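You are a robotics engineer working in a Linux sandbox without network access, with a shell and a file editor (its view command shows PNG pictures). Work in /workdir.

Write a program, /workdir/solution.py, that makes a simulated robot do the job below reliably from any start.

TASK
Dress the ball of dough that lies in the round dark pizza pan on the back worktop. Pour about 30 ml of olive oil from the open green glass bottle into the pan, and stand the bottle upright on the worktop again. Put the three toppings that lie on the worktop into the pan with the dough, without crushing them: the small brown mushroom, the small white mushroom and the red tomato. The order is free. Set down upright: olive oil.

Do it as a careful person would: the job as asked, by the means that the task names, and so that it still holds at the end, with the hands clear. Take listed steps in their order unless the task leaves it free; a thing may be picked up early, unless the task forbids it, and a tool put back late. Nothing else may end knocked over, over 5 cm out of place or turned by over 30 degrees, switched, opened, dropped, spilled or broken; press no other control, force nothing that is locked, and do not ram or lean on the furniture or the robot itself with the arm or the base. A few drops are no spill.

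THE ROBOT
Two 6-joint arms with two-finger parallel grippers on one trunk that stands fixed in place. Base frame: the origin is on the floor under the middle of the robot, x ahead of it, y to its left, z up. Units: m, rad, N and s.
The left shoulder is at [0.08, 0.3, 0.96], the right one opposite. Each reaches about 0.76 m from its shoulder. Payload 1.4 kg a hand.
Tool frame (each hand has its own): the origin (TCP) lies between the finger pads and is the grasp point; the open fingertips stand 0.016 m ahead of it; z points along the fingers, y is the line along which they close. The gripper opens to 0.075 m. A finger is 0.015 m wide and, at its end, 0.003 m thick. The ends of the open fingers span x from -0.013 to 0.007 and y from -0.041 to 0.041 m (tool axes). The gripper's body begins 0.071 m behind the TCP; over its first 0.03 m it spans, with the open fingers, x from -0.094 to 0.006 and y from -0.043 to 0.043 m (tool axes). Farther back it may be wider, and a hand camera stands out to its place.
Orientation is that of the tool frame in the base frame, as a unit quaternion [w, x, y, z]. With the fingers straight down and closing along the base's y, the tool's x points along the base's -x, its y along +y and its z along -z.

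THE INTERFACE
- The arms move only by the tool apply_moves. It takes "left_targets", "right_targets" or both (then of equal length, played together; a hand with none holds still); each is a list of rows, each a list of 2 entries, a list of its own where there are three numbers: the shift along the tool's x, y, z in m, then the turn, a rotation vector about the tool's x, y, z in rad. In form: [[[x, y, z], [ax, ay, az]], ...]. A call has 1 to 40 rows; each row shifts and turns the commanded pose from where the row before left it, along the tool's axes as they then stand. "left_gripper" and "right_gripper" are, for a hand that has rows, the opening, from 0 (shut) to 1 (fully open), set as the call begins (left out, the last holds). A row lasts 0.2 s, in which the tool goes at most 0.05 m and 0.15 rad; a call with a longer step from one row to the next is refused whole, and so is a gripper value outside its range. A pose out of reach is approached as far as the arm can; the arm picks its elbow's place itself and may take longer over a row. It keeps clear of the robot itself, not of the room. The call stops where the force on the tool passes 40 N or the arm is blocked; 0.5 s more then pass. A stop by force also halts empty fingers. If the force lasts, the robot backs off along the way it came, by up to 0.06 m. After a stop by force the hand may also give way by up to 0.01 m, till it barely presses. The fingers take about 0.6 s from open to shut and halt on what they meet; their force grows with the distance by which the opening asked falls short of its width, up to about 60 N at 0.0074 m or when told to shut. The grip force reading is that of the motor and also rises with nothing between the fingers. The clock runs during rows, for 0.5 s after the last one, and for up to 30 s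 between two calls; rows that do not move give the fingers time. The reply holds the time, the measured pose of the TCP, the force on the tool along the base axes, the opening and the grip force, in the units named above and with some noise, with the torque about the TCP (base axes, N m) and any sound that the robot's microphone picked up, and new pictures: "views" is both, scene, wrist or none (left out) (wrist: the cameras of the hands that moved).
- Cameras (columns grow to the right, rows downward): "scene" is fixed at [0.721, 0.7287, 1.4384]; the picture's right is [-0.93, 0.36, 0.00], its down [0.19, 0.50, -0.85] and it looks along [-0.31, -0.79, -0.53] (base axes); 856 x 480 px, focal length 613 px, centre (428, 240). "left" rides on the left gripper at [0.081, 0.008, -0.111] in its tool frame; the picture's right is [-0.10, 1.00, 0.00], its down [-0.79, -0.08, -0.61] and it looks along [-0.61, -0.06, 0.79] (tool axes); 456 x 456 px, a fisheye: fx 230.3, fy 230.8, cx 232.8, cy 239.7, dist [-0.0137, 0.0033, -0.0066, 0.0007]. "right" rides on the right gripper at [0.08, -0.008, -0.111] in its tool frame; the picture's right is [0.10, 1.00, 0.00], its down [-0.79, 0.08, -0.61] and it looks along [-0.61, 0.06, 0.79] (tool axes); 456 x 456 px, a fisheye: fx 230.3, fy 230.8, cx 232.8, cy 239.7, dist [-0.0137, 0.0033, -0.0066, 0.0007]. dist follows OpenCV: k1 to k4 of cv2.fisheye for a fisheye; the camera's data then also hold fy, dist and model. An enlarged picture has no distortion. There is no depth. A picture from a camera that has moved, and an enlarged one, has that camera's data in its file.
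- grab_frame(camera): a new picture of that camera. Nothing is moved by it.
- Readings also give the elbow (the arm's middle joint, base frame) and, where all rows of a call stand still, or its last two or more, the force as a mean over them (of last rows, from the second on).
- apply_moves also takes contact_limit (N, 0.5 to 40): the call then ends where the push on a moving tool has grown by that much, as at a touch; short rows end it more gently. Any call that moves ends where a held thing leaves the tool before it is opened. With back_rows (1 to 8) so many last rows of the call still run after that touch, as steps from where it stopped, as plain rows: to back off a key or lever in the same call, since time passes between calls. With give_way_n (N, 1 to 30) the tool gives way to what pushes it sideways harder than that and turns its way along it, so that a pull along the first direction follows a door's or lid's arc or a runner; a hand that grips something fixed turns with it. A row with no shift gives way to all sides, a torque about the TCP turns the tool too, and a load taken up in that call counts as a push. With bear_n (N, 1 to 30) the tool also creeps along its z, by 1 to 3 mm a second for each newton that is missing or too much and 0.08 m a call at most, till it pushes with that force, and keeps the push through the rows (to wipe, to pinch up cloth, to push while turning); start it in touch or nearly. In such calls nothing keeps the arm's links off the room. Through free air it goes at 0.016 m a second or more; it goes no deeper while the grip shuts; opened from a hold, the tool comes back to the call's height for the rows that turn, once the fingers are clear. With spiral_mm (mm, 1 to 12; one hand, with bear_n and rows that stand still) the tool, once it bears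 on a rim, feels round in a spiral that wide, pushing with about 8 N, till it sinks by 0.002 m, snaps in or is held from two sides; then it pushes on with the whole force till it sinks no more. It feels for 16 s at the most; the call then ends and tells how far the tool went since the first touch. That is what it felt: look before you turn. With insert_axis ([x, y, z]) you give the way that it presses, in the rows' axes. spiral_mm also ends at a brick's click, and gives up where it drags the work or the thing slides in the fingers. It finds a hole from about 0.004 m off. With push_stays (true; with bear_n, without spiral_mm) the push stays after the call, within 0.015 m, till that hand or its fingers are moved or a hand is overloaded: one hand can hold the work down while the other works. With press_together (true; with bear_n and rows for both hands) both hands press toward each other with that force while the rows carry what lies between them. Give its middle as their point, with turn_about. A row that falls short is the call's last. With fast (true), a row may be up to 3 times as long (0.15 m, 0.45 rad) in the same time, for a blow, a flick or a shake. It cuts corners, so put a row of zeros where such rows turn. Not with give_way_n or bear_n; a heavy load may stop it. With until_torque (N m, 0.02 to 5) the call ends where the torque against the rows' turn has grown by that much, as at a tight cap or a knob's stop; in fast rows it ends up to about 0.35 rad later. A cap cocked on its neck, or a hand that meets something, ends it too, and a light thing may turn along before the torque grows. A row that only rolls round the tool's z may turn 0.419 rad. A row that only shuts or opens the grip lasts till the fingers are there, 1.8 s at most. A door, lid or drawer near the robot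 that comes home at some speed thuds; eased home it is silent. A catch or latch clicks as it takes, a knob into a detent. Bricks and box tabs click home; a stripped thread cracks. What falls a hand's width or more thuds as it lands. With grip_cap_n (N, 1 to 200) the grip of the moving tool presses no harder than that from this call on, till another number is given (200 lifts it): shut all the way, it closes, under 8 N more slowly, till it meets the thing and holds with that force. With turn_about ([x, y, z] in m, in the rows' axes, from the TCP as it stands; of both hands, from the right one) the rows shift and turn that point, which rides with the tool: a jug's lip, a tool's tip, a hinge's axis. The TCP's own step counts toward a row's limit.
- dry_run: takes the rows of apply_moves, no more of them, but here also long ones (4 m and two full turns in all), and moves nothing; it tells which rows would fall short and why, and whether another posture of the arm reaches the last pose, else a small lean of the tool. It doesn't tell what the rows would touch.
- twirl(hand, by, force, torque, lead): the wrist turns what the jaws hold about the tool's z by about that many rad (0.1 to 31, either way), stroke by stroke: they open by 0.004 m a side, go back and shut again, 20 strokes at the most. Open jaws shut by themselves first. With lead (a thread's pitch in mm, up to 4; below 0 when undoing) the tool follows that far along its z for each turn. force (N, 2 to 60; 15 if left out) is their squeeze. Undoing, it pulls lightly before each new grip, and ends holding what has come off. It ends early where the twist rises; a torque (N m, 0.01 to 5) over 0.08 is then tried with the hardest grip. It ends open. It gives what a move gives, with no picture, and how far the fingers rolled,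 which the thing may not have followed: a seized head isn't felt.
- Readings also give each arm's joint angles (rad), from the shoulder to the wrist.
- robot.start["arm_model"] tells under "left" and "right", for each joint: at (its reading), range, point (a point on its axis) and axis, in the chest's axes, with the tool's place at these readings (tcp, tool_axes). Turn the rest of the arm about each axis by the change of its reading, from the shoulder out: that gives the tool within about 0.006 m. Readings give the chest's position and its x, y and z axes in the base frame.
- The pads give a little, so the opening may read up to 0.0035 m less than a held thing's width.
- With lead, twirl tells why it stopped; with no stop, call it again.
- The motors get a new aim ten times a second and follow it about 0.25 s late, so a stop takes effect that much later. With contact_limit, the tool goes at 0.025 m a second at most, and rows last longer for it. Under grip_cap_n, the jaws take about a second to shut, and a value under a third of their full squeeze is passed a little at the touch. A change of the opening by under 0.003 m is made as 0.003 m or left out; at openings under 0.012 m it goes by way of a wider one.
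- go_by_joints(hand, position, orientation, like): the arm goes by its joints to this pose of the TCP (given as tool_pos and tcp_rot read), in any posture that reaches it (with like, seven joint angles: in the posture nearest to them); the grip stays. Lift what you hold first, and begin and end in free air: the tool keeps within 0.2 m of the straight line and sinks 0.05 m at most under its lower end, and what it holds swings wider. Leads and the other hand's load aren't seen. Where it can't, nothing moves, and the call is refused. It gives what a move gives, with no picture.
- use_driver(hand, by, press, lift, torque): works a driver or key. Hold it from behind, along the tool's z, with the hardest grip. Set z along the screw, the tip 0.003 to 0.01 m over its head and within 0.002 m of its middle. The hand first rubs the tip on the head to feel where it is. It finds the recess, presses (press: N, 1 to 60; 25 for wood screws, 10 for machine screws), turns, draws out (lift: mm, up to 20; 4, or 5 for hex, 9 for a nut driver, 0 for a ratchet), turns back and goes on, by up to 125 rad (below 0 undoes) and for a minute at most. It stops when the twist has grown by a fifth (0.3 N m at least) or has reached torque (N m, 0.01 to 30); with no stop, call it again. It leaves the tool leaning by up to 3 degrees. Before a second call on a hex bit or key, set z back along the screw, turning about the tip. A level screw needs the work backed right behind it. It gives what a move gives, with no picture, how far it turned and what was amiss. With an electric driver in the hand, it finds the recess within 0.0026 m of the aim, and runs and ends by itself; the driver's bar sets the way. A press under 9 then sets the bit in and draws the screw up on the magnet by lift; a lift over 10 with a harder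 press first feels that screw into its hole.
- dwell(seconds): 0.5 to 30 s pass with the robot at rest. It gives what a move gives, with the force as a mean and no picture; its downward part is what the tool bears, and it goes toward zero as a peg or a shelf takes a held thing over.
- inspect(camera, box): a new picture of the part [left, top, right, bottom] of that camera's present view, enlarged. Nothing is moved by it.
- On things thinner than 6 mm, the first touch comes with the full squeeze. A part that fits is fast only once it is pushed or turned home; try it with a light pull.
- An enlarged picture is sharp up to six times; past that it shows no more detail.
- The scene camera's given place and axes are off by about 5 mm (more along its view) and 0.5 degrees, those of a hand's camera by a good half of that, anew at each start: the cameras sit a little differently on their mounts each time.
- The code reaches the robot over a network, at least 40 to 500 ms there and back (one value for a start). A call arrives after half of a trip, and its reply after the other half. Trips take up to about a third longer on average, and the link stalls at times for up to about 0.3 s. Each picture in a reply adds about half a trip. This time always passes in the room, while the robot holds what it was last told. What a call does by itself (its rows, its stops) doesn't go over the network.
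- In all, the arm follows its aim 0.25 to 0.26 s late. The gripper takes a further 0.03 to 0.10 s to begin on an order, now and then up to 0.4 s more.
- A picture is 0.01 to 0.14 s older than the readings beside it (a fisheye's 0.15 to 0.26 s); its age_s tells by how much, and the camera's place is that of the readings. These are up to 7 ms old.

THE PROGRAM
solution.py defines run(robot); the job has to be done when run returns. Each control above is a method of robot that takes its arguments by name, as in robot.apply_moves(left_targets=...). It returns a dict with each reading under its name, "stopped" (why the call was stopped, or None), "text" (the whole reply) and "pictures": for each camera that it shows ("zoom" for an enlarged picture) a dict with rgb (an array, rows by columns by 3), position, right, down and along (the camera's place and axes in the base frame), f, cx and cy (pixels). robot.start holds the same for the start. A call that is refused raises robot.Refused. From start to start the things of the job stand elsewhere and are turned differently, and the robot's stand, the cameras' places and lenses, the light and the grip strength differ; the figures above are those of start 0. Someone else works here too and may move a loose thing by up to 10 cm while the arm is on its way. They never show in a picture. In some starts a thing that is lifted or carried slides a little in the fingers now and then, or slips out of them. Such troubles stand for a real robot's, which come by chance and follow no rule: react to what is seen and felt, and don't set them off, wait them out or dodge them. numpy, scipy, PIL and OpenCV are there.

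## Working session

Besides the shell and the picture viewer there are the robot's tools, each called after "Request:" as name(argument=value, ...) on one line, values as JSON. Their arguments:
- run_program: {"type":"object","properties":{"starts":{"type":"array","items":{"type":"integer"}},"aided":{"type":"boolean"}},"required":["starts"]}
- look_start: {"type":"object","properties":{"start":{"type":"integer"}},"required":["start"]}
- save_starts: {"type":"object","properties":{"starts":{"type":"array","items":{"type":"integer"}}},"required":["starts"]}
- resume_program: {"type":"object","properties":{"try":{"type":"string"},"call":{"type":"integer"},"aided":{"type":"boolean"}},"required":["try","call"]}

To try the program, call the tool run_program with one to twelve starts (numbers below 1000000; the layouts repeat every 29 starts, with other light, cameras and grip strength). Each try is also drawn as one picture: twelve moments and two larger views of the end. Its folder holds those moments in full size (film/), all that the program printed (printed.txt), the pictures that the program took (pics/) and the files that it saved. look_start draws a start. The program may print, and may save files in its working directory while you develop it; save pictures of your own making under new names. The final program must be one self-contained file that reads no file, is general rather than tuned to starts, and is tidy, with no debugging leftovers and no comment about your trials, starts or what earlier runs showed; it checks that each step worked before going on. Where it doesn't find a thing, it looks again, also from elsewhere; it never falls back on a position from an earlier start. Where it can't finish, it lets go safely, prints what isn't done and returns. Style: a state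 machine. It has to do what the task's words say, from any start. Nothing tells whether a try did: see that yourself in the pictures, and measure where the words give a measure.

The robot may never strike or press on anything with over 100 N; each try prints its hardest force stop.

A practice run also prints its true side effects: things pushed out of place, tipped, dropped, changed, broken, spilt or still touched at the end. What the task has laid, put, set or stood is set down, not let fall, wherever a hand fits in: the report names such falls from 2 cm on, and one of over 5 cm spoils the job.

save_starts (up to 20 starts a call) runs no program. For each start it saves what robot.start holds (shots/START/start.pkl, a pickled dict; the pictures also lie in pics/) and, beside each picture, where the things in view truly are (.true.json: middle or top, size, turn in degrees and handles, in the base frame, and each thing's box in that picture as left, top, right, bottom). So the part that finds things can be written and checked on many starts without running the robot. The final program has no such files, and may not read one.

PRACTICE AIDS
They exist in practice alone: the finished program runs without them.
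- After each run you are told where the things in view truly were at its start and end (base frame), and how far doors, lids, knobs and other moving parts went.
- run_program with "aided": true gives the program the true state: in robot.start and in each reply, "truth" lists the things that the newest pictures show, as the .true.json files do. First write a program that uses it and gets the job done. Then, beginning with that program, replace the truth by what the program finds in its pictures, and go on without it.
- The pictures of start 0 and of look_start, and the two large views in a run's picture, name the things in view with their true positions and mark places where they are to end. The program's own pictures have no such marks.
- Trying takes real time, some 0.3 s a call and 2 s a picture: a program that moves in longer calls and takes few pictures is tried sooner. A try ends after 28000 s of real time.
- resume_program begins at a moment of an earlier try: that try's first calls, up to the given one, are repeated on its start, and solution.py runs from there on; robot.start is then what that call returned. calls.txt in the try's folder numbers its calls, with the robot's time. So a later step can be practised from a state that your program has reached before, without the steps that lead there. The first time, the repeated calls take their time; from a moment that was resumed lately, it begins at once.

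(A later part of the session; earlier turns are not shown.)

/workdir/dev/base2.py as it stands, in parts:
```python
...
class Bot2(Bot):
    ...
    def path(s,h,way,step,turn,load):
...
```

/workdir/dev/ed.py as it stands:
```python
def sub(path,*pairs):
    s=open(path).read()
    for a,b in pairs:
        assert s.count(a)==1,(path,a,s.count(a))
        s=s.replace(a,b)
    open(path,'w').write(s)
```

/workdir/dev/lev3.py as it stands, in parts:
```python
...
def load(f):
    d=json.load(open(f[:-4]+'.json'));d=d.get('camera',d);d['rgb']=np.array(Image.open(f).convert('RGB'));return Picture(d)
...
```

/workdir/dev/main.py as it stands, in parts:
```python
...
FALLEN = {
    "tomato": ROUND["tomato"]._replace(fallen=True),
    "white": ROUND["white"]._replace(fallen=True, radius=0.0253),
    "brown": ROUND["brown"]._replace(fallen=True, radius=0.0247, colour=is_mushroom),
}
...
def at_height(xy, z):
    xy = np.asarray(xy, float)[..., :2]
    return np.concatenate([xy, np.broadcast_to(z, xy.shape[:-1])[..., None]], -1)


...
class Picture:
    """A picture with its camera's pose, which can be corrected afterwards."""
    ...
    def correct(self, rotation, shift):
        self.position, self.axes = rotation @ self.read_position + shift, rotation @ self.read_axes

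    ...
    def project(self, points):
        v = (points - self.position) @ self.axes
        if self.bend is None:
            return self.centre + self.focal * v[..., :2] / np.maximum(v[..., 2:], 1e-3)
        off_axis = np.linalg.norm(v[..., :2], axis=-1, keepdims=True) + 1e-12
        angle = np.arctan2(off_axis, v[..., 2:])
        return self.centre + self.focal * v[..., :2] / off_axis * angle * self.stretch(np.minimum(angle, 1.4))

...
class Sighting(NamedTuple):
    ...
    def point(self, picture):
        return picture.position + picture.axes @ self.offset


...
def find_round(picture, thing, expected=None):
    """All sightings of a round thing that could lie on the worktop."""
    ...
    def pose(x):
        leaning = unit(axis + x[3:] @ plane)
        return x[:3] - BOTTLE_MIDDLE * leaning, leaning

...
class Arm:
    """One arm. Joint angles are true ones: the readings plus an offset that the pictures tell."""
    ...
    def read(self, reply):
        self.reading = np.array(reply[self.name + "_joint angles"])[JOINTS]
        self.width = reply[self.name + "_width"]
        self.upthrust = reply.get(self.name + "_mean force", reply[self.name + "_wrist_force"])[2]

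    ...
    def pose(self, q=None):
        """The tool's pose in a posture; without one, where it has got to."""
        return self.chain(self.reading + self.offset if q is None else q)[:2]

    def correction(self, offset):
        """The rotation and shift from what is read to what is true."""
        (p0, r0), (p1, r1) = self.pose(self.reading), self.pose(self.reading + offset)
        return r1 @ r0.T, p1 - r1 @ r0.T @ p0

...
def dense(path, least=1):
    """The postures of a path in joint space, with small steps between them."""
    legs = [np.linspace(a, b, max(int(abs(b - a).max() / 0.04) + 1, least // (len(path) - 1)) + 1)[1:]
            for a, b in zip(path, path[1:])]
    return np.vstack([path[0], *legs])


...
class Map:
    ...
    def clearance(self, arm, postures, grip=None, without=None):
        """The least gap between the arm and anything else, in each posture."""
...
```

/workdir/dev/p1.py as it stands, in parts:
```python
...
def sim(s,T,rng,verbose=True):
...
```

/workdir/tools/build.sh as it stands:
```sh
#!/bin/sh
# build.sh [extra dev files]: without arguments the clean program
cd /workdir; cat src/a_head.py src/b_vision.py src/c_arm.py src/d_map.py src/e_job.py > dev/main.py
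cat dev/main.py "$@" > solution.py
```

```bash
cd /workdir && cat > dev/dr.py <<'EOF'
import sys;sys.path.insert(0,'dev')
from main import *
import pickle
np.set_printoptions(precision=3,suppress=True,linewidth=220)
for run in sys.argv[1:]:
    L=pickle.load(open(f'runs/{run}/log.pkl','rb'));print(run);last=None
    for i,(n,kw,r,note) in enumerate(L[1:],1):
        T=[(t['name'][:4],np.array(t['centre'])) for t in r.get('truth',[]) if t['name'] in('mushroom','tomato') and 'centre' in t]
        for h in('left','right'):
            if kw.get(h+'_gripper')==1.0 and note['state']=='place_topping': print(i,'DROP',note['target'],np.array(L[i-1][2][h+'_tool_pos']),np.array(r[h+'_tool_pos']))
        if n=='grab_frame' and (note['state'],kw['camera'])!=last and note['state'] in('survey','search'): print(i,note['state'],kw['camera'],T)
        if n=='grab_frame' and note['state'] in('take_topping',): print(i,note['state'],note['target'],kw['camera'],T)
EOF
python dev/dr.py 029_start5 029_start13 | cut -c1-170
```

```text
029_start5
4 survey left [('mush', array([0.522, 0.222, 0.842])), ('mush', array([ 0.46 , -0.322,  0.842])), ('toma', array([ 0.741, -0.292,  0.846]))]
6 survey right [('mush', array([0.522, 0.222, 0.842])), ('mush', array([ 0.46 , -0.322,  0.842])), ('toma', array([ 0.741, -0.292,  0.846]))]
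7 survey scene [('mush', array([0.522, 0.222, 0.842])), ('mush', array([ 0.46 , -0.322,  0.842])), ('toma', array([ 0.741, -0.292,  0.846]))]
10 take_topping white right [('mush', array([0.522, 0.222, 0.842])), ('mush', array([ 0.46 , -0.322,  0.842])), ('toma', array([ 0.741, -0.292,  0.846]))]
16 take_topping white right [('mush', array([0.522, 0.222, 0.842])), ('mush', array([ 0.46 , -0.322,  0.842])), ('toma', array([ 0.741, -0.292,  0.846]))]
22 take_topping white right [('mush', array([0.522, 0.222, 0.842])), ('mush', array([ 0.46 , -0.322,  0.842])), ('toma', array([ 0.741, -0.292,  0.846]))]
27 take_topping white right [('mush', array([0.522, 0.222, 0.842])), ('mush', array([ 0.448, -0.326,  0.89 ])), ('toma', array([ 0.741, -0.292,  0.846]))]
29 DROP white [ 0.475 -0.296  0.917] [ 0.497 -0.258  0.923]
36 survey left [('mush', array([0.522, 0.222, 0.842])), ('mush', array([ 0.479, -0.297,  0.842])), ('toma', array([ 0.741, -0.292,  0.846]))]
38 survey right [('mush', array([0.522, 0.222, 0.842])), ('mush', array([ 0.479, -0.297,  0.842])), ('toma', array([ 0.741, -0.292,  0.846]))]
39 survey scene [('mush', array([0.522, 0.222, 0.842])), ('mush', array([ 0.479, -0.297,  0.842])), ('toma', array([ 0.741, -0.292,  0.846]))]
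42 take_topping white right [('mush', array([0.522, 0.222, 0.842])), ('mush', array([ 0.479, -0.297,  0.842])), ('toma', array([ 0.741, -0.292,  0.846]))]
46 take_topping white right [('mush', array([0.522, 0.222, 0.842])), ('mush', array([ 0.479, -0.297,  0.842])), ('toma', array([ 0.741, -0.292,  0.846]))]
52 take_topping white right [('mush', array([0.522, 0.222, 0.842])), ('mush', array([ 0.479, -0.297,  0.842])), ('toma', array([ 0.741, -0.292,  0.846]))]
57 take_topping white right [('mush', array([0.522, 0.222, 0.842])), ('mush', array([ 0.47 , -0.297,  0.889])), ('toma', array([ 0.741, -0.292,  0.846]))]
76 DROP white [ 0.521 -0.127  0.9  ] [ 0.52  -0.127  0.9  ]
82 take_topping tomato right [('mush', array([0.522, 0.222, 0.842])), ('mush', array([ 0.556, -0.137,  0.843])), ('toma', array([ 0.741, -0.292,  0.846]))]
88 take_topping tomato right [('mush', array([0.522, 0.222, 0.842])), ('mush', array([ 0.556, -0.137,  0.843])), ('toma', array([ 0.741, -0.292,  0.846]))]
94 take_topping tomato right [('mush', array([0.522, 0.222, 0.842])), ('mush', array([ 0.556, -0.137,  0.843])), ('toma', array([ 0.741, -0.292,  0.846]))]
102 take_topping tomato right [('mush', array([0.522, 0.222, 0.842])), ('mush', array([ 0.556, -0.137,  0.843])), ('toma', array([ 0.73 , -0.294,  0.895]))]
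104 DROP tomato [ 0.706 -0.244  0.922] [ 0.692 -0.211  0.94 ]
111 survey left [('mush', array([0.522, 0.222, 0.842])), ('mush', array([ 0.556, -0.137,  0.843])), ('toma', array([ 0.709, -0.246,  0.846]))]
113 survey right [('mush', array([0.522, 0.222, 0.842])), ('mush', array([ 0.556, -0.137,  0.843])), ('toma', array([ 0.709, -0.246,  0.846]))]
114 survey scene [('mush', array([0.522, 0.222, 0.842])), ('mush', array([ 0.556, -0.137,  0.843])), ('toma', array([ 0.709, -0.246,  0.846]))]
117 take_topping tomato right [('mush', array([0.522, 0.222, 0.842])), ('mush', array([ 0.556, -0.137,  0.843])), ('toma', array([ 0.709, -0.246,  0.846]))]
125 take_topping tomato right [('mush', array([0.522, 0.222, 0.842])), ('mush', array([ 0.556, -0.137,  0.843])), ('toma', array([ 0.709, -0.246,  0.846]))]
131 take_topping tomato right [('mush', array([0.522, 0.222, 0.842])), ('mush', array([ 0.556, -0.137,  0.843])), ('toma', array([ 0.709, -0.246,  0.846]))]
136 take_topping tomato right [('mush', array([0.522, 0.222, 0.842])), ('mush', array([ 0.556, -0.137,  0.843])), ('toma', array([ 0.693, -0.246,  0.888]))]
156 DROP tomato [ 0.487 -0.061  0.896] [ 0.487 -0.061  0.896]
162 take_topping brown left [('mush', array([0.522, 0.222, 0.842])), ('mush', array([ 0.556, -0.137,  0.843])), ('toma', array([ 0.519, -0.051,  0.85 ]))]
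168 take_topping brown left [('mush', array([0.522, 0.222, 0.842])), ('mush', array([ 0.556, -0.137,  0.843])), ('toma', array([ 0.519, -0.051,  0.85 ]))]
174 take_topping brown left [('mush', array([0.522, 0.222, 0.842])), ('mush', array([ 0.556, -0.137,  0.843])), ('toma', array([ 0.519, -0.051,  0.85 ]))]
179 take_topping brown left [('mush', array([0.51 , 0.22 , 0.885])), ('mush', array([ 0.556, -0.137,  0.843])), ('toma', array([ 0.519, -0.051,  0.85 ]))]
181 DROP brown [0.378 0.267 1.088] [0.339 0.275 1.109]
188 survey left [('mush', array([-0.117,  1.024,  0.019])), ('mush', array([ 0.556, -0.137,  0.843])), ('toma', array([ 0.519, -0.051,  0.85 ]))]
190 survey right [('mush', array([-0.117,  1.024,  0.019])), ('mush', array([ 0.556, -0.137,  0.843])), ('toma', array([ 0.519, -0.051,  0.85 ]))]
191 survey scene [('mush', array([ 0.556, -0.137,  0.843])), ('toma', array([ 0.519, -0.051,  0.85 ]))]
194 take_topping brown left [('mush', array([ 0.556, -0.137,  0.843])), ('toma', array([ 0.519, -0.051,  0.85 ]))]
200 survey left [('mush', array([ 0.556, -0.137,  0.843])), ('toma', array([ 0.519, -0.051,  0.85 ]))]
202 survey right [('mush', array([ 0.556, -0.137,  0.843])), ('toma', array([ 0.519, -0.051,  0.85 ]))]
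203 survey scene [('mush', array([ 0.556, -0.137,  0.843])), ('toma', array([ 0.519, -0.051,  0.85 ]))]
205 survey left [('mush', array([ 0.556, -0.137,  0.843])), ('toma', array([ 0.519, -0.051,  0.85 ]))]
207 survey right [('mush', array([ 0.556, -0.137,  0.843])), ('toma', array([ 0.519, -0.051,  0.85 ]))]
208 survey scene [('mush', array([ 0.556, -0.137,  0.843])), ('toma', array([ 0.519, -0.051,  0.85 ]))]
211 search left [('mush', array([ 0.556, -0.137,  0.843])), ('toma', array([ 0.519, -0.051,  0.85 ]))]
212 search scene [('mush', array([ 0.556, -0.137,  0.843])), ('toma', array([ 0.519, -0.051,  0.85 ]))]
216 search right [('mush', array([ 0.556, -0.137,  0.843])), ('toma', array([ 0.519, -0.051,  0.85 ]))]
217 search scene [('mush', array([ 0.556, -0.137,  0.843])), ('toma', array([ 0.519, -0.051,  0.85 ]))]
029_start13
4 survey left [('mush', array([0.444, 0.354, 0.842])), ('mush', array([ 0.551, -0.231,  0.842])), ('toma', array([ 0.667, -0.294,  0.846]))]
6 survey right [('mush', array([0.444, 0.354, 0.842])), ('mush', array([ 0.551, -0.231,  0.842])), ('toma', array([ 0.667, -0.294,  0.846]))]
7 survey scene [('mush', array([0.444, 0.354, 0.842])), ('mush', array([ 0.551, -0.231,  0.842])), ('toma', array([ 0.667, -0.294,  0.846]))]
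10 take_topping white right [('mush', array([0.444, 0.354, 0.842])), ('mush', array([ 0.551, -0.231,  0.842])), ('toma', array([ 0.667, -0.294,  0.846]))]
16 take_topping white right [('mush', array([0.444, 0.354, 0.842])), ('mush', array([ 0.551, -0.231,  0.842])), ('toma', array([ 0.667, -0.294,  0.846]))]
20 take_topping white right [('mush', array([0.444, 0.354, 0.842])), ('mush', array([ 0.551, -0.231,  0.842])), ('toma', array([ 0.667, -0.294,  0.846]))]
25 take_topping white right [('mush', array([0.444, 0.354, 0.842])), ('mush', array([ 0.543, -0.234,  0.887])), ('toma', array([ 0.667, -0.294,  0.846]))]
27 DROP white [ 0.489 -0.247  1.045] [ 0.454 -0.251  1.071]
34 survey left [('mush', array([0.444, 0.354, 0.842])), ('mush', array([ 0.135, -0.242,  0.021])), ('toma', array([ 0.667, -0.294,  0.846]))]
36 survey right [('mush', array([0.444, 0.354, 0.842])), ('mush', array([ 0.135, -0.242,  0.021])), ('toma', array([ 0.667, -0.294,  0.846]))]
37 survey scene [('mush', array([0.444, 0.354, 0.842])), ('toma', array([ 0.667, -0.294,  0.846]))]
40 search left [('mush', array([0.444, 0.354, 0.842])), ('toma', array([ 0.667, -0.294,  0.846]))]
41 search scene [('mush', array([0.444, 0.354, 0.842])), ('toma', array([ 0.667, -0.294,  0.846]))]
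45 search right [('mush', array([0.444, 0.354, 0.842])), ('toma', array([ 0.667, -0.294,  0.846]))]
46 search scene [('mush', array([0.444, 0.354, 0.842])), ('toma', array([ 0.667, -0.294,  0.846]))]
50 search left [('mush', array([0.444, 0.354, 0.842])), ('toma', array([ 0.667, -0.294,  0.846]))]
51 search scene [('mush', array([0.444, 0.354, 0.842])), ('toma', array([ 0.667, -0.294,  0.846]))]
55 search right [('mush', array([0.444, 0.354, 0.842])), ('toma', array([ 0.667, -0.294,  0.846]))]
56 search scene [('mush', array([0.444, 0.354, 0.842])), ('toma', array([ 0.667, -0.294,  0.846]))]
60 search left [('mush', array([0.444, 0.354, 0.842])), ('toma', array([ 0.667, -0.294,  0.846]))]
61 search scene [('mush', array([0.444, 0.354, 0.842])), ('toma', array([ 0.667, -0.294,  0.846]))]
65 search right [('mush', array([0.444, 0.354, 0.842])), ('toma', array([ 0.667, -0.294,  0.846]))]
66 search scene [('mush', array([0.444, 0.354, 0.842])), ('toma', array([ 0.667, -0.294,  0.846]))]
70 take_topping tomato right [('mush', array([0.444, 0.354, 0.842])), ('toma', array([ 0.667, -0.294,  0.846]))]
76 take_topping tomato right [('mush', array([0.444, 0.354, 0.842])), ('toma', array([ 0.667, -0.294,  0.846]))]
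82 take_topping tomato right [('mush', array([0.444, 0.354, 0.842])), ('toma', array([ 0.667, -0.294,  0.846]))]
89 take_topping tomato right [('mush', array([0.444, 0.354, 0.842])), ('toma', array([ 0.653, -0.293,  0.894]))]
91 DROP tomato [ 0.649 -0.228  0.897] [ 0.64  -0.185  0.904]
98 survey left [('mush', array([0.444, 0.354, 0.842])), ('toma', array([ 0.64 , -0.224,  0.846]))]
100 survey right [('mush', array([0.444, 0.354, 0.842])), ('toma', array([ 0.64 , -0.224,  0.846]))]
101 survey scene [('mush', array([0.444, 0.354, 0.842])), ('toma', array([ 0.64 , -0.224,  0.846]))]
104 search left [('mush', array([0.444, 0.354, 0.842])), ('toma', array([ 0.64 , -0.224,  0.846]))]
105 search scene [('mush', array([0.444, 0.354, 0.842])), ('toma', array([ 0.64 , -0.224,  0.846]))]
109 search right [('mush', array([0.444, 0.354, 0.842])), ('toma', array([ 0.64 , -0.224,  0.846]))]
110 search scene [('mush', array([0.444, 0.354, 0.842])), ('toma', array([ 0.64 , -0.224,  0.846]))]
114 search left [('mush', array([0.444, 0.354, 0.842])), ('toma', array([ 0.64 , -0.224,  0.846]))]
115 search scene [('mush', array([0.444, 0.354, 0.842])), ('toma', array([ 0.64 , -0.224,  0.846]))]
119 search right [('mush', array([0.444, 0.354, 0.842])), ('toma', array([ 0.64 , -0.224,  0.846]))]
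120 search scene [('mush', array([0.444, 0.354, 0.842])), ('toma', array([ 0.64 , -0.224,  0.846]))]
124 search left [('mush', array([0.444, 0.354, 0.842])), ('toma', array([ 0.64 , -0.224,  0.846]))]
125 search scene [('mush', array([0.444, 0.354, 0.842])), ('toma', array([ 0.64 , -0.224,  0.846]))]
129 search right [('mush', array([0.444, 0.354, 0.842])), ('toma', array([ 0.64 , -0.224,  0.846]))]
130 search scene [('mush', array([0.444, 0.354, 0.842])), ('toma', array([ 0.64 , -0.224,  0.846]))]
134 take_topping tomato right [('mush', array([0.444, 0.354, 0.842])), ('toma', array([ 0.64 , -0.224,  0.846]))]
142 take_topping tomato right [('mush', array([0.444, 0.354, 0.842])), ('toma', array([ 0.64 , -0.224,  0.846]))]
148 take_topping tomato right [('mush', array([0.444, 0.354, 0.842])), ('toma', array([ 0.64 , -0.224,  0.846]))]
153 take_topping tomato right [('mush', array([0.444, 0.354, 0.842])), ('toma', array([ 0.626, -0.224,  0.889]))]
173 DROP tomato [0.504 0.009 0.886] [0.504 0.009 0.886]
179 take_topping brown left [('mush', array([0.444, 0.354, 0.842])), ('toma', array([0.52 , 0.023, 0.85 ]))]
183 take_topping brown left [('mush', array([0.444, 0.354, 0.842])), ('toma', array([0.52 , 0.023, 0.85 ]))]
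189 take_topping brown left [('mush', array([0.444, 0.354, 0.842])), ('toma', array([0.52 , 0.023, 0.85 ]))]
194 take_topping brown left [('mush', array([0.436, 0.352, 0.89 ])), ('toma', array([0.52 , 0.023, 0.85 ]))]
196 DROP brown [0.37  0.303 1.064] [0.339 0.292 1.097]
203 survey left [('mush', array([0.364, 0.281, 0.02 ])), ('toma', array([0.52 , 0.023, 0.85 ]))]
205 survey right [('mush', array([0.364, 0.281, 0.02 ])), ('toma', array([0.52 , 0.023, 0.85 ]))]
206 survey scene [('mush', array([0.364, 0.281, 0.02 ])), ('toma', array([0.52 , 0.023, 0.85 ]))]
209 search left [('mush', array([0.364, 0.281, 0.02 ])), ('toma', array([0.52 , 0.023, 0.85 ]))]
210 search scene [('mush', array([0.364, 0.281, 0.02 ])), ('toma', array([0.52 , 0.023, 0.85 ]))]
214 search right [('toma', array([0.52 , 0.023, 0.85 ]))]
215 search scene [('toma', array([0.52 , 0.023, 0.85 ]))]
219 search left [('toma', array([0.52 , 0.023, 0.85 ]))]
220 search scene [('toma', array([0.52 , 0.023, 0.85 ]))]
224 search right [('mush', array([0.364, 0.281, 0.02 ])), ('toma', array([0.52 , 0.023, 0.85 ]))]
225 search scene [('mush', array([0.364, 0.281, 0.02 ])), ('toma', array([0.52 , 0.023, 0.85 ]))]
229 search left [('mush', array([0.364, 0.281, 0.02 ])), ('toma', array([0.52 , 0.023, 0.85 ]))]
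230 search scene [('mush', array([0.364, 0.281, 0.02 ])), ('toma', array([0.52 , 0.023, 0.85 ]))]
234 search right [('mush', array([0.364, 0.281, 0.02 ])), ('toma', array([0.52 , 0.023, 0.85 ]))]
235 search scene [('mush', array([0.364, 0.281, 0.02 ])), ('toma', array([0.52 , 0.023, 0.85 ]))]
238 survey left [('mush', array([0.364, 0.281, 0.02 ])), ('toma', array([0.52 , 0.023, 0.85 ]))]
240 survey right [('mush', array([0.364, 0.281, 0.02 ])), ('toma', array([0.52 , 0.023, 0.85 ]))]
241 survey scene [('mush', array([0.364, 0.281, 0.02 ])), ('toma', array([0.52 , 0.023, 0.85 ]))]
244 search left [('mush', array([0.364, 0.281, 0.02 ])), ('toma', array([0.52 , 0.023, 0.85 ]))]
245 search scene [('mush', array([0.364, 0.281, 0.02 ])), ('toma', array([0.52 , 0.023, 0.85 ]))]
249 search right [('toma', array([0.52 , 0.023, 0.85 ]))]
250 search scene [('toma', array([0.52 , 0.023, 0.85 ]))]
254 search left [('toma', array([0.52 , 0.023, 0.85 ]))]
255 search scene [('toma', array([0.52 , 0.023, 0.85 ]))]
259 search right [('mush', array([0.364, 0.281, 0.02 ])), ('toma', array([0.52 , 0.023, 0.85 ]))]
260 search scene [('mush', array([0.364, 0.281, 0.02 ])), ('toma', array([0.52 , 0.023, 0.85 ]))]
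264 search left [('mush', array([0.364, 0.281, 0.02 ])), ('toma', array([0.52 , 0.023, 0.85 ]))]
265 search scene [('mush', array([0.364, 0.281, 0.02 ])), ('toma', array([0.52 , 0.023, 0.85 ]))]
269 search right [('mush', array([0.364, 0.281, 0.02 ])), ('toma', array([0.52 , 0.023, 0.85 ]))]
270 search scene [('mush', array([0.364, 0.281, 0.02 ])), ('toma', array([0.52 , 0.023, 0.85 ]))]
```

View /workdir/runs/029_start5/film.png

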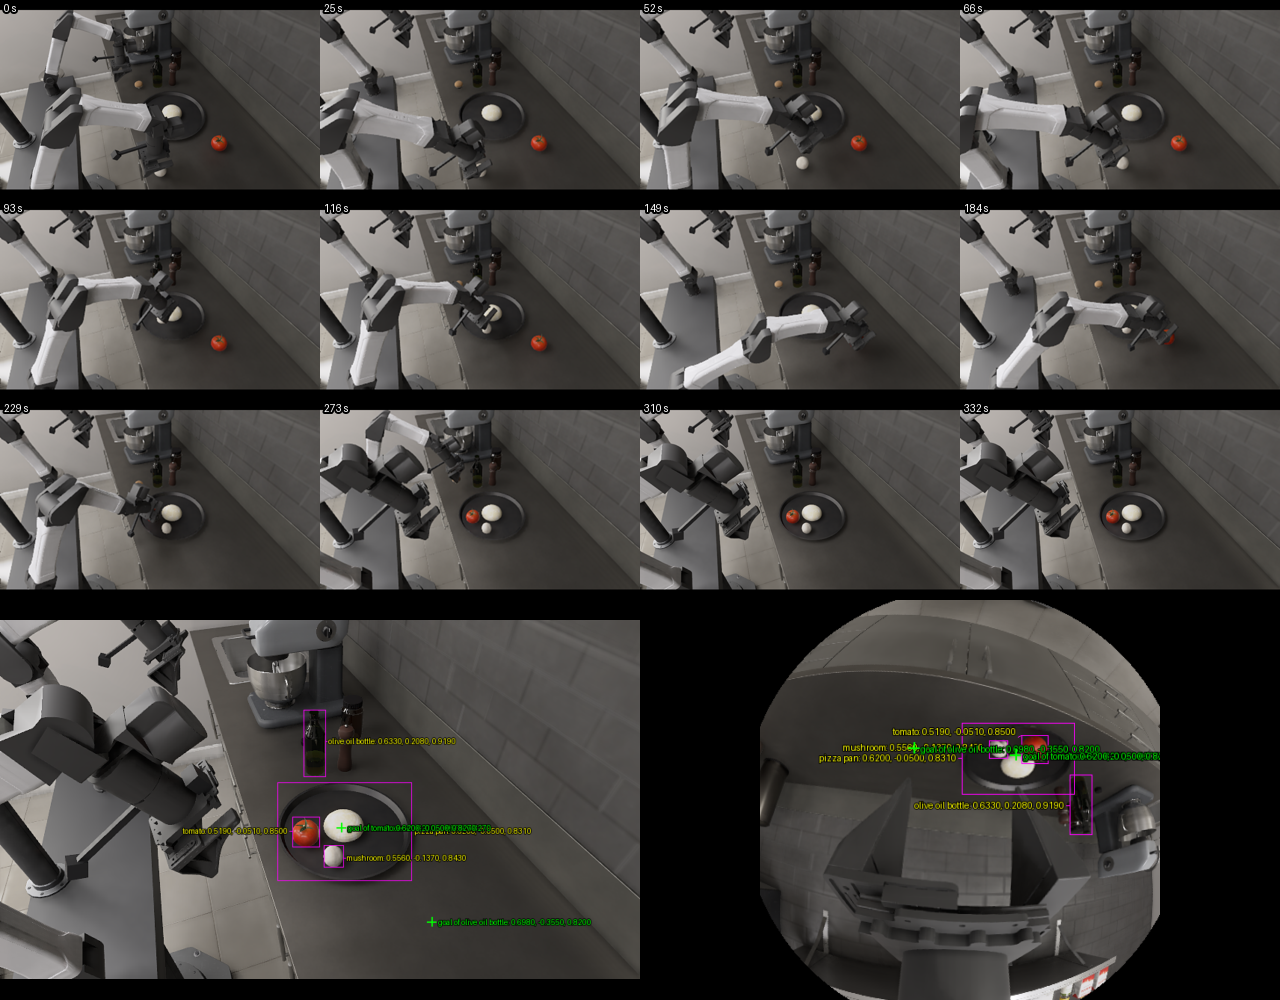

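```bash
cd /workdir && cat > /tmp/q.py <<'EOF'
import sys;sys.path.insert(0,'dev')
from main import *
import pickle
np.set_printoptions(precision=3,suppress=True,linewidth=220)
L=pickle.load(open('runs/029_start5/log.pkl','rb'));arms=Arm('left',L[0][2]),Arm('right',L[0][2]);ims=[]
for i,(n,kw,r,note) in enumerate(L[1:],1):
    if 'left_joint angles' in r:
        for a in arms:a.read(r)
    if i>=186 and n=='grab_frame':
        c=kw['camera'];p=Picture(r['pictures'][c]);x=note['x'];a={'left':0,'right':1}.get(c)
        if a is not None:p.correct(*arms[a].correction(x[6*a:6*a+6]))
        nx=L[min(i+1,len(L)-1)][3]['x'];S=find_round(p,FALLEN['brown'],at_height(x[21:23],.85))
        print(i,note['state'],c,'white',nx[18:21],'brown',nx[21:24],[(s.point(p),round(s.quality,2),round(s.along,2)) for s in S])
        if i in(188,190,200,202,211,216):
            im=r['pictures'][c]['rgb'][...,::-1].copy()
            for s in S: cv2.circle(im,tuple(int(v) for v in p.project(s.point(p))),16,(0,255,0),1)
            cv2.drawMarker(im,tuple(int(v) for v in p.project(at_height(nx[21:23],.85))),(0,0,255));ims.append(im)
cv2.imwrite('view/a.png',np.vstack([np.hstack(ims[:3]),np.hstack(ims[3:])]))
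EOF
python /tmp/q.py | sed 's/np.float[0-9]*//g; s/array//g'
```

```text
188 survey left white [ 0.549 -0.143 -0.005] brown [0.33  0.276 0.   ] [(([ 0.556, -0.153,  0.843]), (0.77), (0.26)), (([ 0.722, -0.853,  1.059]), (0.85), (0.35))]
190 survey right white [ 0.549 -0.143 -0.005] brown [0.33  0.276 0.   ] [(([ 0.536, -0.148,  0.853]), (0.9), (0.16))]
191 survey scene white [ 0.55  -0.144 -0.005] brown [0.28  0.275 0.001] [(([ 0.555, -0.155,  0.862]), (1.0), (0.1)), (([ 0.293, -0.053,  1.095]), (0.58), (0.23))]
194 take_topping left white [ 0.55  -0.144 -0.005] brown [0.28  0.275 0.   ] [(([0.364, 0.077, 0.915]), (0.77), (0.15)), (([1.013, 0.304, 0.841]), (0.56), (0.46))]
200 survey left white [ 0.55  -0.144 -0.005] brown [0.28  0.275 0.   ] [(([ 0.549, -0.144,  0.849]), (0.73), (0.28)), (([ 0.907, -1.225,  1.023]), (0.9), (0.4))]
202 survey right white [ 0.55  -0.144 -0.005] brown [0.28  0.275 0.   ] [(([ 0.546, -0.146,  0.852]), (0.96), (0.13)), (([0.904, 0.059, 0.746]), (0.69), (0.39))]
203 survey scene white [ 0.551 -0.144 -0.005] brown [ 0.728 -0.029 -0.   ] [(([ 0.555, -0.156,  0.864]), (1.0), (0.1)), (([ 0.293, -0.054,  1.097]), (0.56), (0.24))]
205 survey left white [ 0.551 -0.144 -0.005] brown [ 0.728 -0.029 -0.   ] [(([ 0.556, -0.152,  0.848]), (0.71), (0.3)), (([ 0.911, -1.228,  1.034]), (0.9), (0.4))]
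207 survey right white [ 0.551 -0.144 -0.005] brown [ 0.728 -0.029 -0.   ] [(([ 0.546, -0.147,  0.853]), (0.9), (0.16))]
208 survey scene white [ 0.552 -0.145 -0.005] brown [ 0.729 -0.029  0.   ] [(([ 0.555, -0.155,  0.862]), (1.0), (0.1)), (([ 0.293, -0.054,  1.097]), (0.56), (0.24))]
211 search left white [ 0.552 -0.145 -0.005] brown [ 0.729 -0.029  0.   ] [(([ 0.546, -0.145,  0.854]), (0.75), (0.22)), (([ 0.987, -0.525,  0.372]), (0.83), (0.36))]
212 search scene white [ 0.553 -0.145 -0.005] brown [ 0.547 -0.133 -0.007] [(([ 0.555, -0.155,  0.863]), (1.0), (0.1))]
216 search right white [ 0.553 -0.145 -0.005] brown [ 0.547 -0.133 -0.007] [(([ 0.541, -0.14 ,  0.86 ]), (0.9), (0.14)), (([ 0.687, -0.829,  1.066]), (0.69), (0.35)), (([ 0.543, -0.137,  0.854]), (0.73), (0.21))]
217 search scene white [ 0.554 -0.145 -0.005] brown [ 0.555 -0.143 -0.007] [(([ 0.555, -0.155,  0.862]), (1.0), (0.1))]
```

View /workdir/view/a.png

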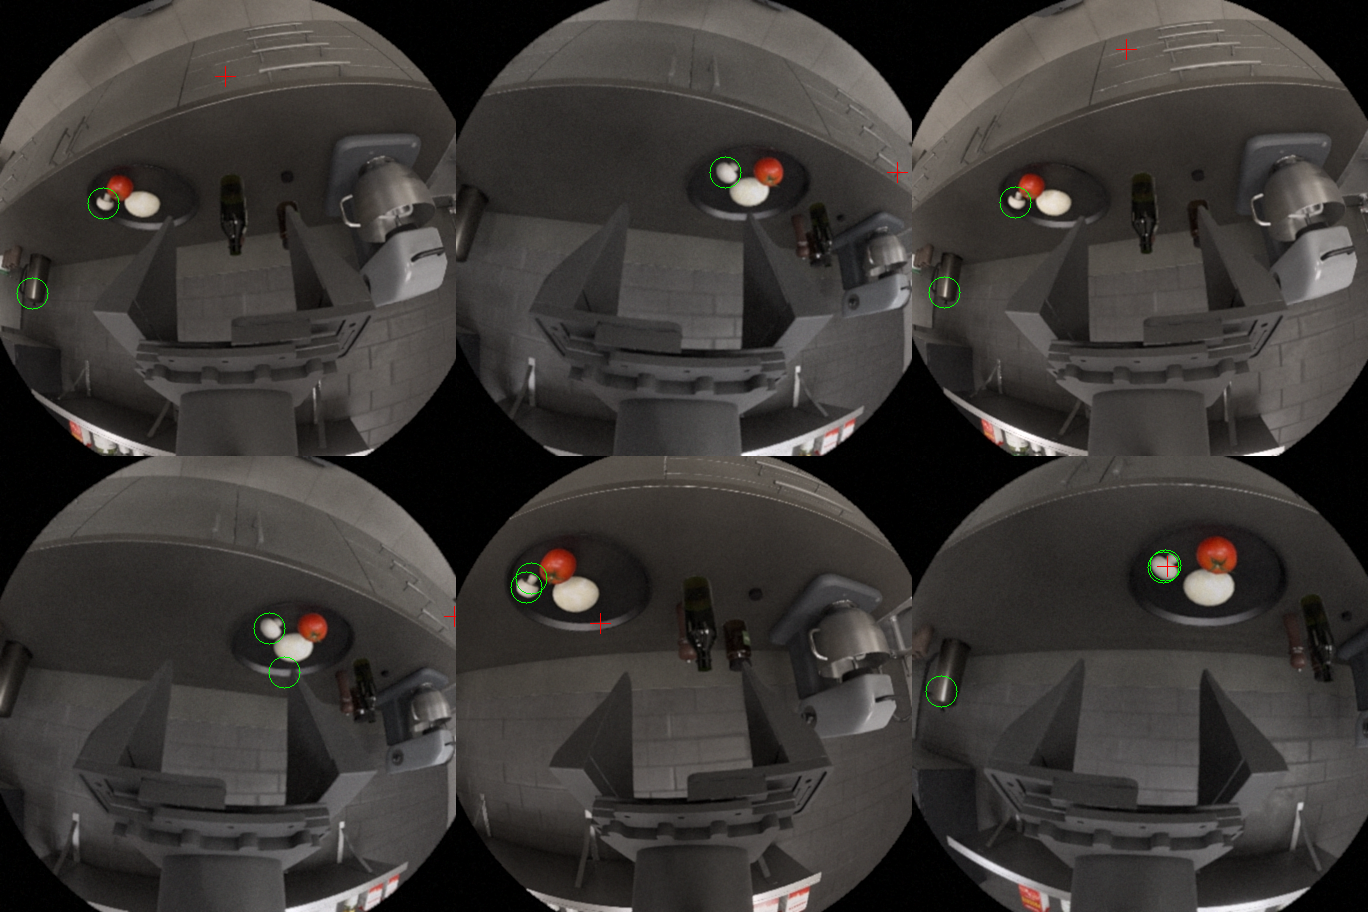

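```bash
cd /workdir && cat dev/p1.py; cat dev/p2.py
```

```text
import sys;sys.path.insert(0,'dev')
from main import *
import pickle,json,glob,time
np.set_printoptions(precision=3,suppress=True,linewidth=200)
def layout(s):
    T={}
    for f in glob.glob(f'shots/{s}/pics/*.true.json'):
        for t in json.load(open(f))['things']:
            n=t['name']
            if n=='mushroom': n='brown' if t['centre'][1]>0 else 'white'
            n={'dough ball':'dough','olive oil bottle':'bottle','pizza pan':'pan'}.get(n,n)
            if 'centre' in t:T[n]=np.array(t['centre'])[:2]
    return T
def sim(s,T,rng,verbose=True):
    st=pickle.load(open(f'shots/{s}/start.pkl','rb'));arms=Arm('left',st),Arm('right',st);w=Map(arms);L,R=arms
    for a in arms: a.offset=rng.normal(size=6)*rad([.7,1,1,3,2,2.5]);a.aim=a.reading=a.home_reading
    for n in(*ROUND,'bottle'): w.put(n,T[n],.01)
    w.pan_from_dough=np.zeros(2);w.clutter=[(*p,.028,WORKTOP+.15) for p in(T['pan0']+[.103,.241],T['pan0']+[.187,.39])];out=[]
    def go(a,q,tag):
        if q is None: raise Trouble(tag+' ik')
        try: p=plan_route(w,a,q)
        except Trouble: raise Trouble(tag+' route')
        g=w.clearance(a,dense([a.q]+p)).min();a.aim=a.reading=q-a.offset
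        if g<.008: out.append(f'[{tag} {len(p)} {g*1e3:.0f}]')
    try:
        spot=plan_pour_spot(w,L)
        views = [(rad(yaw), rad(e), d) for e in (48,42) for d in (0.36, 0.32) for yaw in (68,56,80,44)]
        go(R,plan_view(w,R,at_height(spot,PAN_FLOOR),views),'watch');out.append('W%.0f/%.0f'%(np.degrees(np.arcsin(-R.pose()[1][2,2])),np.degrees(bearing(R.pose()[1][:,2]))))
        rot,h=plan_bottle_grasp(w,L);pose=bottle_grasp_pose(w,rot,h)
        out.append(f'B h{h} sw{np.degrees(bearing(rot[:,2])-bearing(pose[0]-L.shoulder)):.0f}')
        go(L,L.solve(*backed(*pose,.09)),'preB')
        foot=(at_height(T['bottle'],WORKTOP)-pose[0])@rot;axis=UP@rot
        hs=np.array([0.018, 0.05, 0.08, 0.11, 0.135, 0.165, 0.187]);L.holds='bottle';L.grip=gripping(.06,np.c_[foot+hs[:,None]*axis,np.interp(hs,*BOTTLE.T)+.002])
        ql=L.solve(*lifted(*pose,.07));L.aim=ql-L.offset
        tilts=plan_pour(w,L,spot,foot,axis);out.append('P%.0f j6 %.0f p%.0f e%.0f'%(w.clearance(L,tilts).min()*1e3,np.degrees(tilts[-1][5]),np.degrees(np.arcsin(-L.pose(tilts[-1])[1][2,2])),np.degrees(min(q[2] for q in tilts))))
        go(L,tilts[0],'carry');pa=lambda f,y:(lambda r:(f-r@foot,r))(attitude(y,np.arcsin(-rot[2,2])));st_,y_=plan_stand(w,L,at_height(T['bottle'],WORKTOP),bearing(rot[:,2]),pa);out.append('S%.0f'%(np.linalg.norm(st_[:2]-T['bottle'])*1e3));pose=pa(st_,y_);go(L,L.solve(*lifted(*pose,.06)),'back');L.holds=None;L.grip=FINGERS;w.put('bottle',st_,.01)
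        L.aim=(lambda q:q if q is not None else next(x for x in (L.solve(*backed(*pose,d),slack=SLACK) for d in(.075,.06,.045,.03)) if x is not None))(L.solve(*backed(*pose,.09)))-L.offset
        go(L,L.home,'homeL');go(R,R.home,'homeR')
        for n in TOPPINGS:
            for a in arms: go(a,a.home,'home')
            a,rot=plan_topping_grasp(w,n);m=topping_grasp_pose(w,n,rot)[0];pitch=np.arcsin(-rot[2,2]);o=arms[a is L]
            go(o,o.home,'clear')
            path=a.follow([backed(m,rot,.09),(m,rot),lifted(m,rot)]);g=w.clearance(a,dense(path),FINGERS,without=n).min()
            go(a,path[0],'pre'+n);a.aim=path[2]-a.offset;a.holds=n;a.grip=gripping(2*ROUND[n].radius,np.r_[0,0,0,ROUND[n].radius])
            spots=[(plan_spot(w,a,n,pitch+c,np.zeros(3)),c) for c in rad([0,-7,7,-14,14])]
            sp=best_of([(x[0]-.04*abs(c),x[1],c) for x,c in spots if x])
            if sp is None: raise Trouble('no spot '+n)
            go(a,a.solve(*lifted(*sp[1])),'to'+n);a.holds=None;a.grip=FINGERS;w.put(n,sp[1][0],.01)
            a.aim=(lambda q:q if q is not None else a.solve(*backed(*sp[1],.05)))(a.solve(*backed(*sp[1],RETREAT)))-a.offset
            out.append(f"| {n[0]}{a.name[0].upper()} p{np.degrees(pitch):.0f}{np.degrees(sp[2]):+.0f} sw{np.degrees(bearing(rot[:,2])-bearing(m-a.shoulder)):.0f} g{g*1e3:.0f} e{np.degrees(path[1][2]):.0f} @{np.degrees(bearing(sp[1][0][:2]-w.pan)):.0f} s{sp[0]*1e3:.0f}")
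        for a in arms: go(a,a.home,'end')
    except Trouble as e:
        out.append('FAIL '+str(e));print(s,' '.join(out));return False
    if verbose: print(s,' '.join(out))
    return True
if __name__=='__main__':
  for s in (list(map(int,sys.argv[1:])) or range(29)):
    T=layout(s);T['pan0']=T['pan'];t=time.time();sim(s,T,np.random.default_rng(s))
  print(time.time()-t)
from p1 import *
R={'bottle':.031,'white':.026,'brown':.026,'tomato':.034}
ok=0;N=0
for k in range(int(sys.argv[1])):
    rng=np.random.default_rng(1000+k);s=k%29;T=layout(s);T['pan0']=T['pan'];n=list(R)[rng.integers(4)]
    for _ in range(100):
        p=T[n]+rng.uniform(.04,.1)*heading(rng.uniform(0,6.3))[:2]
        others=[(T[m],R[m]) for m in R if m!=n]+[(T['pan'],.164),(T['pan']+[.103,.241],.028),(T['pan']+[.187,.39],.03),(T['pan']+[.03,.4],.015)]
        if p[0]>T['pan'][0]-.21+R[n] and p[1]<T['pan'][1]+.46 and all(np.linalg.norm(p-c)>r+R[n]+.02 for c,r in others): break
    old=T[n];T[n]=p;N+=1
    import io,contextlib
    b=io.StringIO()
    with contextlib.redirect_stdout(b): r=sim(s,T,rng,False)
    ok+=r
    if not r: print(s,n,old,'->',p,'pan',T['pan'],'bottle',T['bottle'],'brown',T['brown'],b.getvalue()[b.getvalue().index('FAIL'):].strip())
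print(ok,N)
```

```bash
cd /workdir && python - <<'EOF'
import sys;sys.path.insert(0,'dev')
from ed import sub
sub('dev/p1.py',("""        g=w.clearance(a,dense([a.q]+p)).min();a.aim=a.reading=q-a.offset
""","""        D=dense([a.q]+p);g=w.clearance(a,D).min();a.aim=a.reading=q-a.offset
        if a.holds: P=a.pose(D)[0];CARRY.append(f'{tag[:5]} up{1e3*(P[:,2].max()-P[[0,-1],2].max()):3.0f} edge{1e3*(P[:,0].min()-T["pan0"][0]+.21):4.0f}/{1e3*(P[[0,-1],0].min()-T["pan0"][0]+.21):3.0f} g{1e3*g:2.0f} |')
"""),
("def layout(s):","CARRY=[]\ndef layout(s):"),
("sim(s,T,np.random.default_rng(s))","sim(s,T,np.random.default_rng(s),verbose='V' in os.environ);print(s,*CARRY);CARRY.clear()"),
("import pickle,json","import os,pickle,json"))
EOF
tools/build.sh dev/hook.py; python dev/p1.py
```

```text
0 carry up 34 edge 118/118 g16 | back up 21 edge 121/121 g16 | towhi up 12 edge   0/  0 g47 | totom up 40 edge 103/103 g29 | tobro up 11 edge   9/  9 g30 |
1 carry up 30 edge 147/147 g16 | back up 40 edge 149/149 g16 | towhi up  0 edge 153/153 g38 | totom up 40 edge 103/103 g34 | tobro up 11 edge  10/ 10 g45 |
2 carry up 30 edge 173/173 g16 | back up 20 edge 176/176 g16 | towhi up 10 edge  21/ 21 g45 | totom up 40 edge 103/103 g29 | tobro up240 edge-133/ 35 g46 |
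3 carry up 40 edge 150/150 g16 | back up 40 edge 152/152 g16 | towhi up  5 edge  69/ 69 g43 | totom up 40 edge 104/104 g41 | tobro up  2 edge  75/ 75 g41 |
4 carry up 40 edge 126/126 g16 | back up 40 edge 128/128 g16 | towhi up  2 edge 122/122 g41 | totom up 40 edge 103/103 g40 | tobro up  4 edge  56/ 56 g43 |
5 carry up 30 edge 201/201 g16 | back up 40 edge 201/201 g16 | towhi up  4 edge  43/ 43 g42 | totom up 40 edge 103/103 g35 | tobro up226 edge-118/103 g46 |
6 carry up 36 edge 122/122 g16 | back up 40 edge 124/124 g16 | towhi up  1 edge  74/ 74 g40 | totom up 40 edge 106/106 g28 | tobro up 14 edge  18/ 18 g41 |
7 carry up 40 edge 189/189 g16 | back up 40 edge 189/189 g16 | towhi up 13 edge   8/  8 g48 | totom up 40 edge 104/104 g27 | tobro up227 edge -48/ 95 g45 |
8 carry up 30 edge 182/182 g16 | back up 40 edge 182/182 g16 | towhi up 10 edge  18/ 18 g45 | totom up 40 edge 103/103 g41 | tobro up237 edge-159/ 56 g46 |
9 carry up 30 edge 188/188 g16 | back up 40 edge 190/190 g16 | towhi up  3 edge  66/ 66 g35 | totom up 40 edge 104/104 g41 | tobro up226 edge -64/ 37 g45 |
10 carry up150 edge 204/204 g16 | back up150 edge 204/204 g16 | towhi up 10 edge  32/ 32 g46 | totom up 40 edge 102/102 g34 | tobro up  4 edge  78/ 78 g43 |
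11 carry up 30 edge 160/160 g16 | back up 40 edge 162/162 g16 | towhi up  2 edge  97/ 97 g40 | totom up 40 edge 101/101 g32 | tobro up 10 edge  14/ 14 g46 |
12 carry up 30 edge 133/133 g16 | back up 40 edge 135/135 g16 | towhi up  2 edge 100/100 g41 | totom up 40 edge 104/104 g28 | tobro up  0 edge 153/153 g36 |
13 carry up 30 edge 180/180 g17 | back up 40 edge 180/180 g17 | towhi up  1 edge 133/133 g40 | totom up 40 edge 105/105 g30 | tobro up228 edge-121/ 27 g46 |
14 carry up 40 edge 184/184 g16 | back up 40 edge 184/184 g16 | towhi up 14 edge  26/ 26 g47 | totom up 40 edge 102/102 g41 | tobro up252 edge -29/101 g46 |
15 carry up 14 edge  82/ 82 g16 | back up 40 edge  84/ 84 g16 | towhi up  3 edge 117/117 g41 | totom up 40 edge 102/102 g33 | tobro up226 edge  -7/ 85 g34 |
16 carry up 30 edge 130/130 g16 | back up 40 edge 133/133 g16 | towhi up 10 edge  33/ 33 g47 | totom up 40 edge 103/103 g29 | tobro up210 edge -71/ 40 g34 |
17 carry up 31 edge 172/172 g16 | back up 40 edge 175/175 g16 | towhi up  4 edge  62/ 62 g42 | totom up 40 edge 104/104 g41 | tobro up 40 edge  30/ 30 g29 |
18 carry up150 edge 189/189 g16 | back up150 edge 189/189 g16 | towhi up  3 edge  80/ 80 g42 | totom up 40 edge 104/104 g41 | tobro up  0 edge 140/140 g39 |
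19 carry up 30 edge 171/171 g16 | back up 40 edge 174/174 g16 | towhi up  6 edge  59/ 59 g43 | totom up 40 edge 104/104 g29 | tobro up  8 edge  33/ 33 g31 |
20 carry up 30 edge 180/180 g16 | back up 40 edge 180/180 g16 | towhi up 12 edge  22/ 22 g47 | totom up 40 edge 105/105 g28 | tobro up209 edge-112/ 66 g44 |
21 carry up  8 edge  96/ 96 g16 | back up 40 edge  98/ 98 g16 | towhi up  9 edge  35/ 35 g45 | totom up 40 edge 104/104 g41 | tobro up218 edge -73/ 93 g40 |
22 carry up 33 edge 144/144 g16 | back up 40 edge 146/146 g16 | towhi up  5 edge  78/ 78 g43 | totom up 40 edge 103/103 g41 | tobro up  0 edge 106/106 g30 |
23 carry up 40 edge 204/204 g16 | back up 40 edge 204/204 g16 | towhi up  1 edge 120/120 g40 | totom up 40 edge 103/103 g28 | tobro up  4 edge  86/ 86 g42 |
24 carry up 30 edge 204/204 g16 | back up 40 edge 204/204 g16 | towhi up  5 edge  54/ 54 g43 | totom up 40 edge 104/104 g29 | tobro up228 edge -56/ 70 g45 |
25 carry up 30 edge 128/128 g16 | back up 40 edge 130/130 g16 | towhi up  4 edge  70/ 70 g42 | totom up 40 edge 101/101 g40 | tobro up  0 edge  99/ 99 g31 |
26 carry up 26 edge  81/ 81 g16 | back up 19 edge  83/ 83 g16 | towhi up  7 edge  18/ 18 g45 | totom up 40 edge 104/104 g41 | tobro up 36 edge 157/157 g26 |
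27 carry up 30 edge 133/133 g16 | back up 40 edge 135/135 g16 | towhi up  3 edge  91/ 91 g41 | totom up 40 edge 102/102 g35 | tobro up219 edge -46/115 g32 |
28 carry up 91 edge 204/204 g16 | back up 90 edge 204/204 g16 | towhi up  4 edge  80/ 80 g43 | totom up 40 edge 103/103 g33 | tobro up  6 edge  70/ 70 g44 |
2.7474074363708496
```

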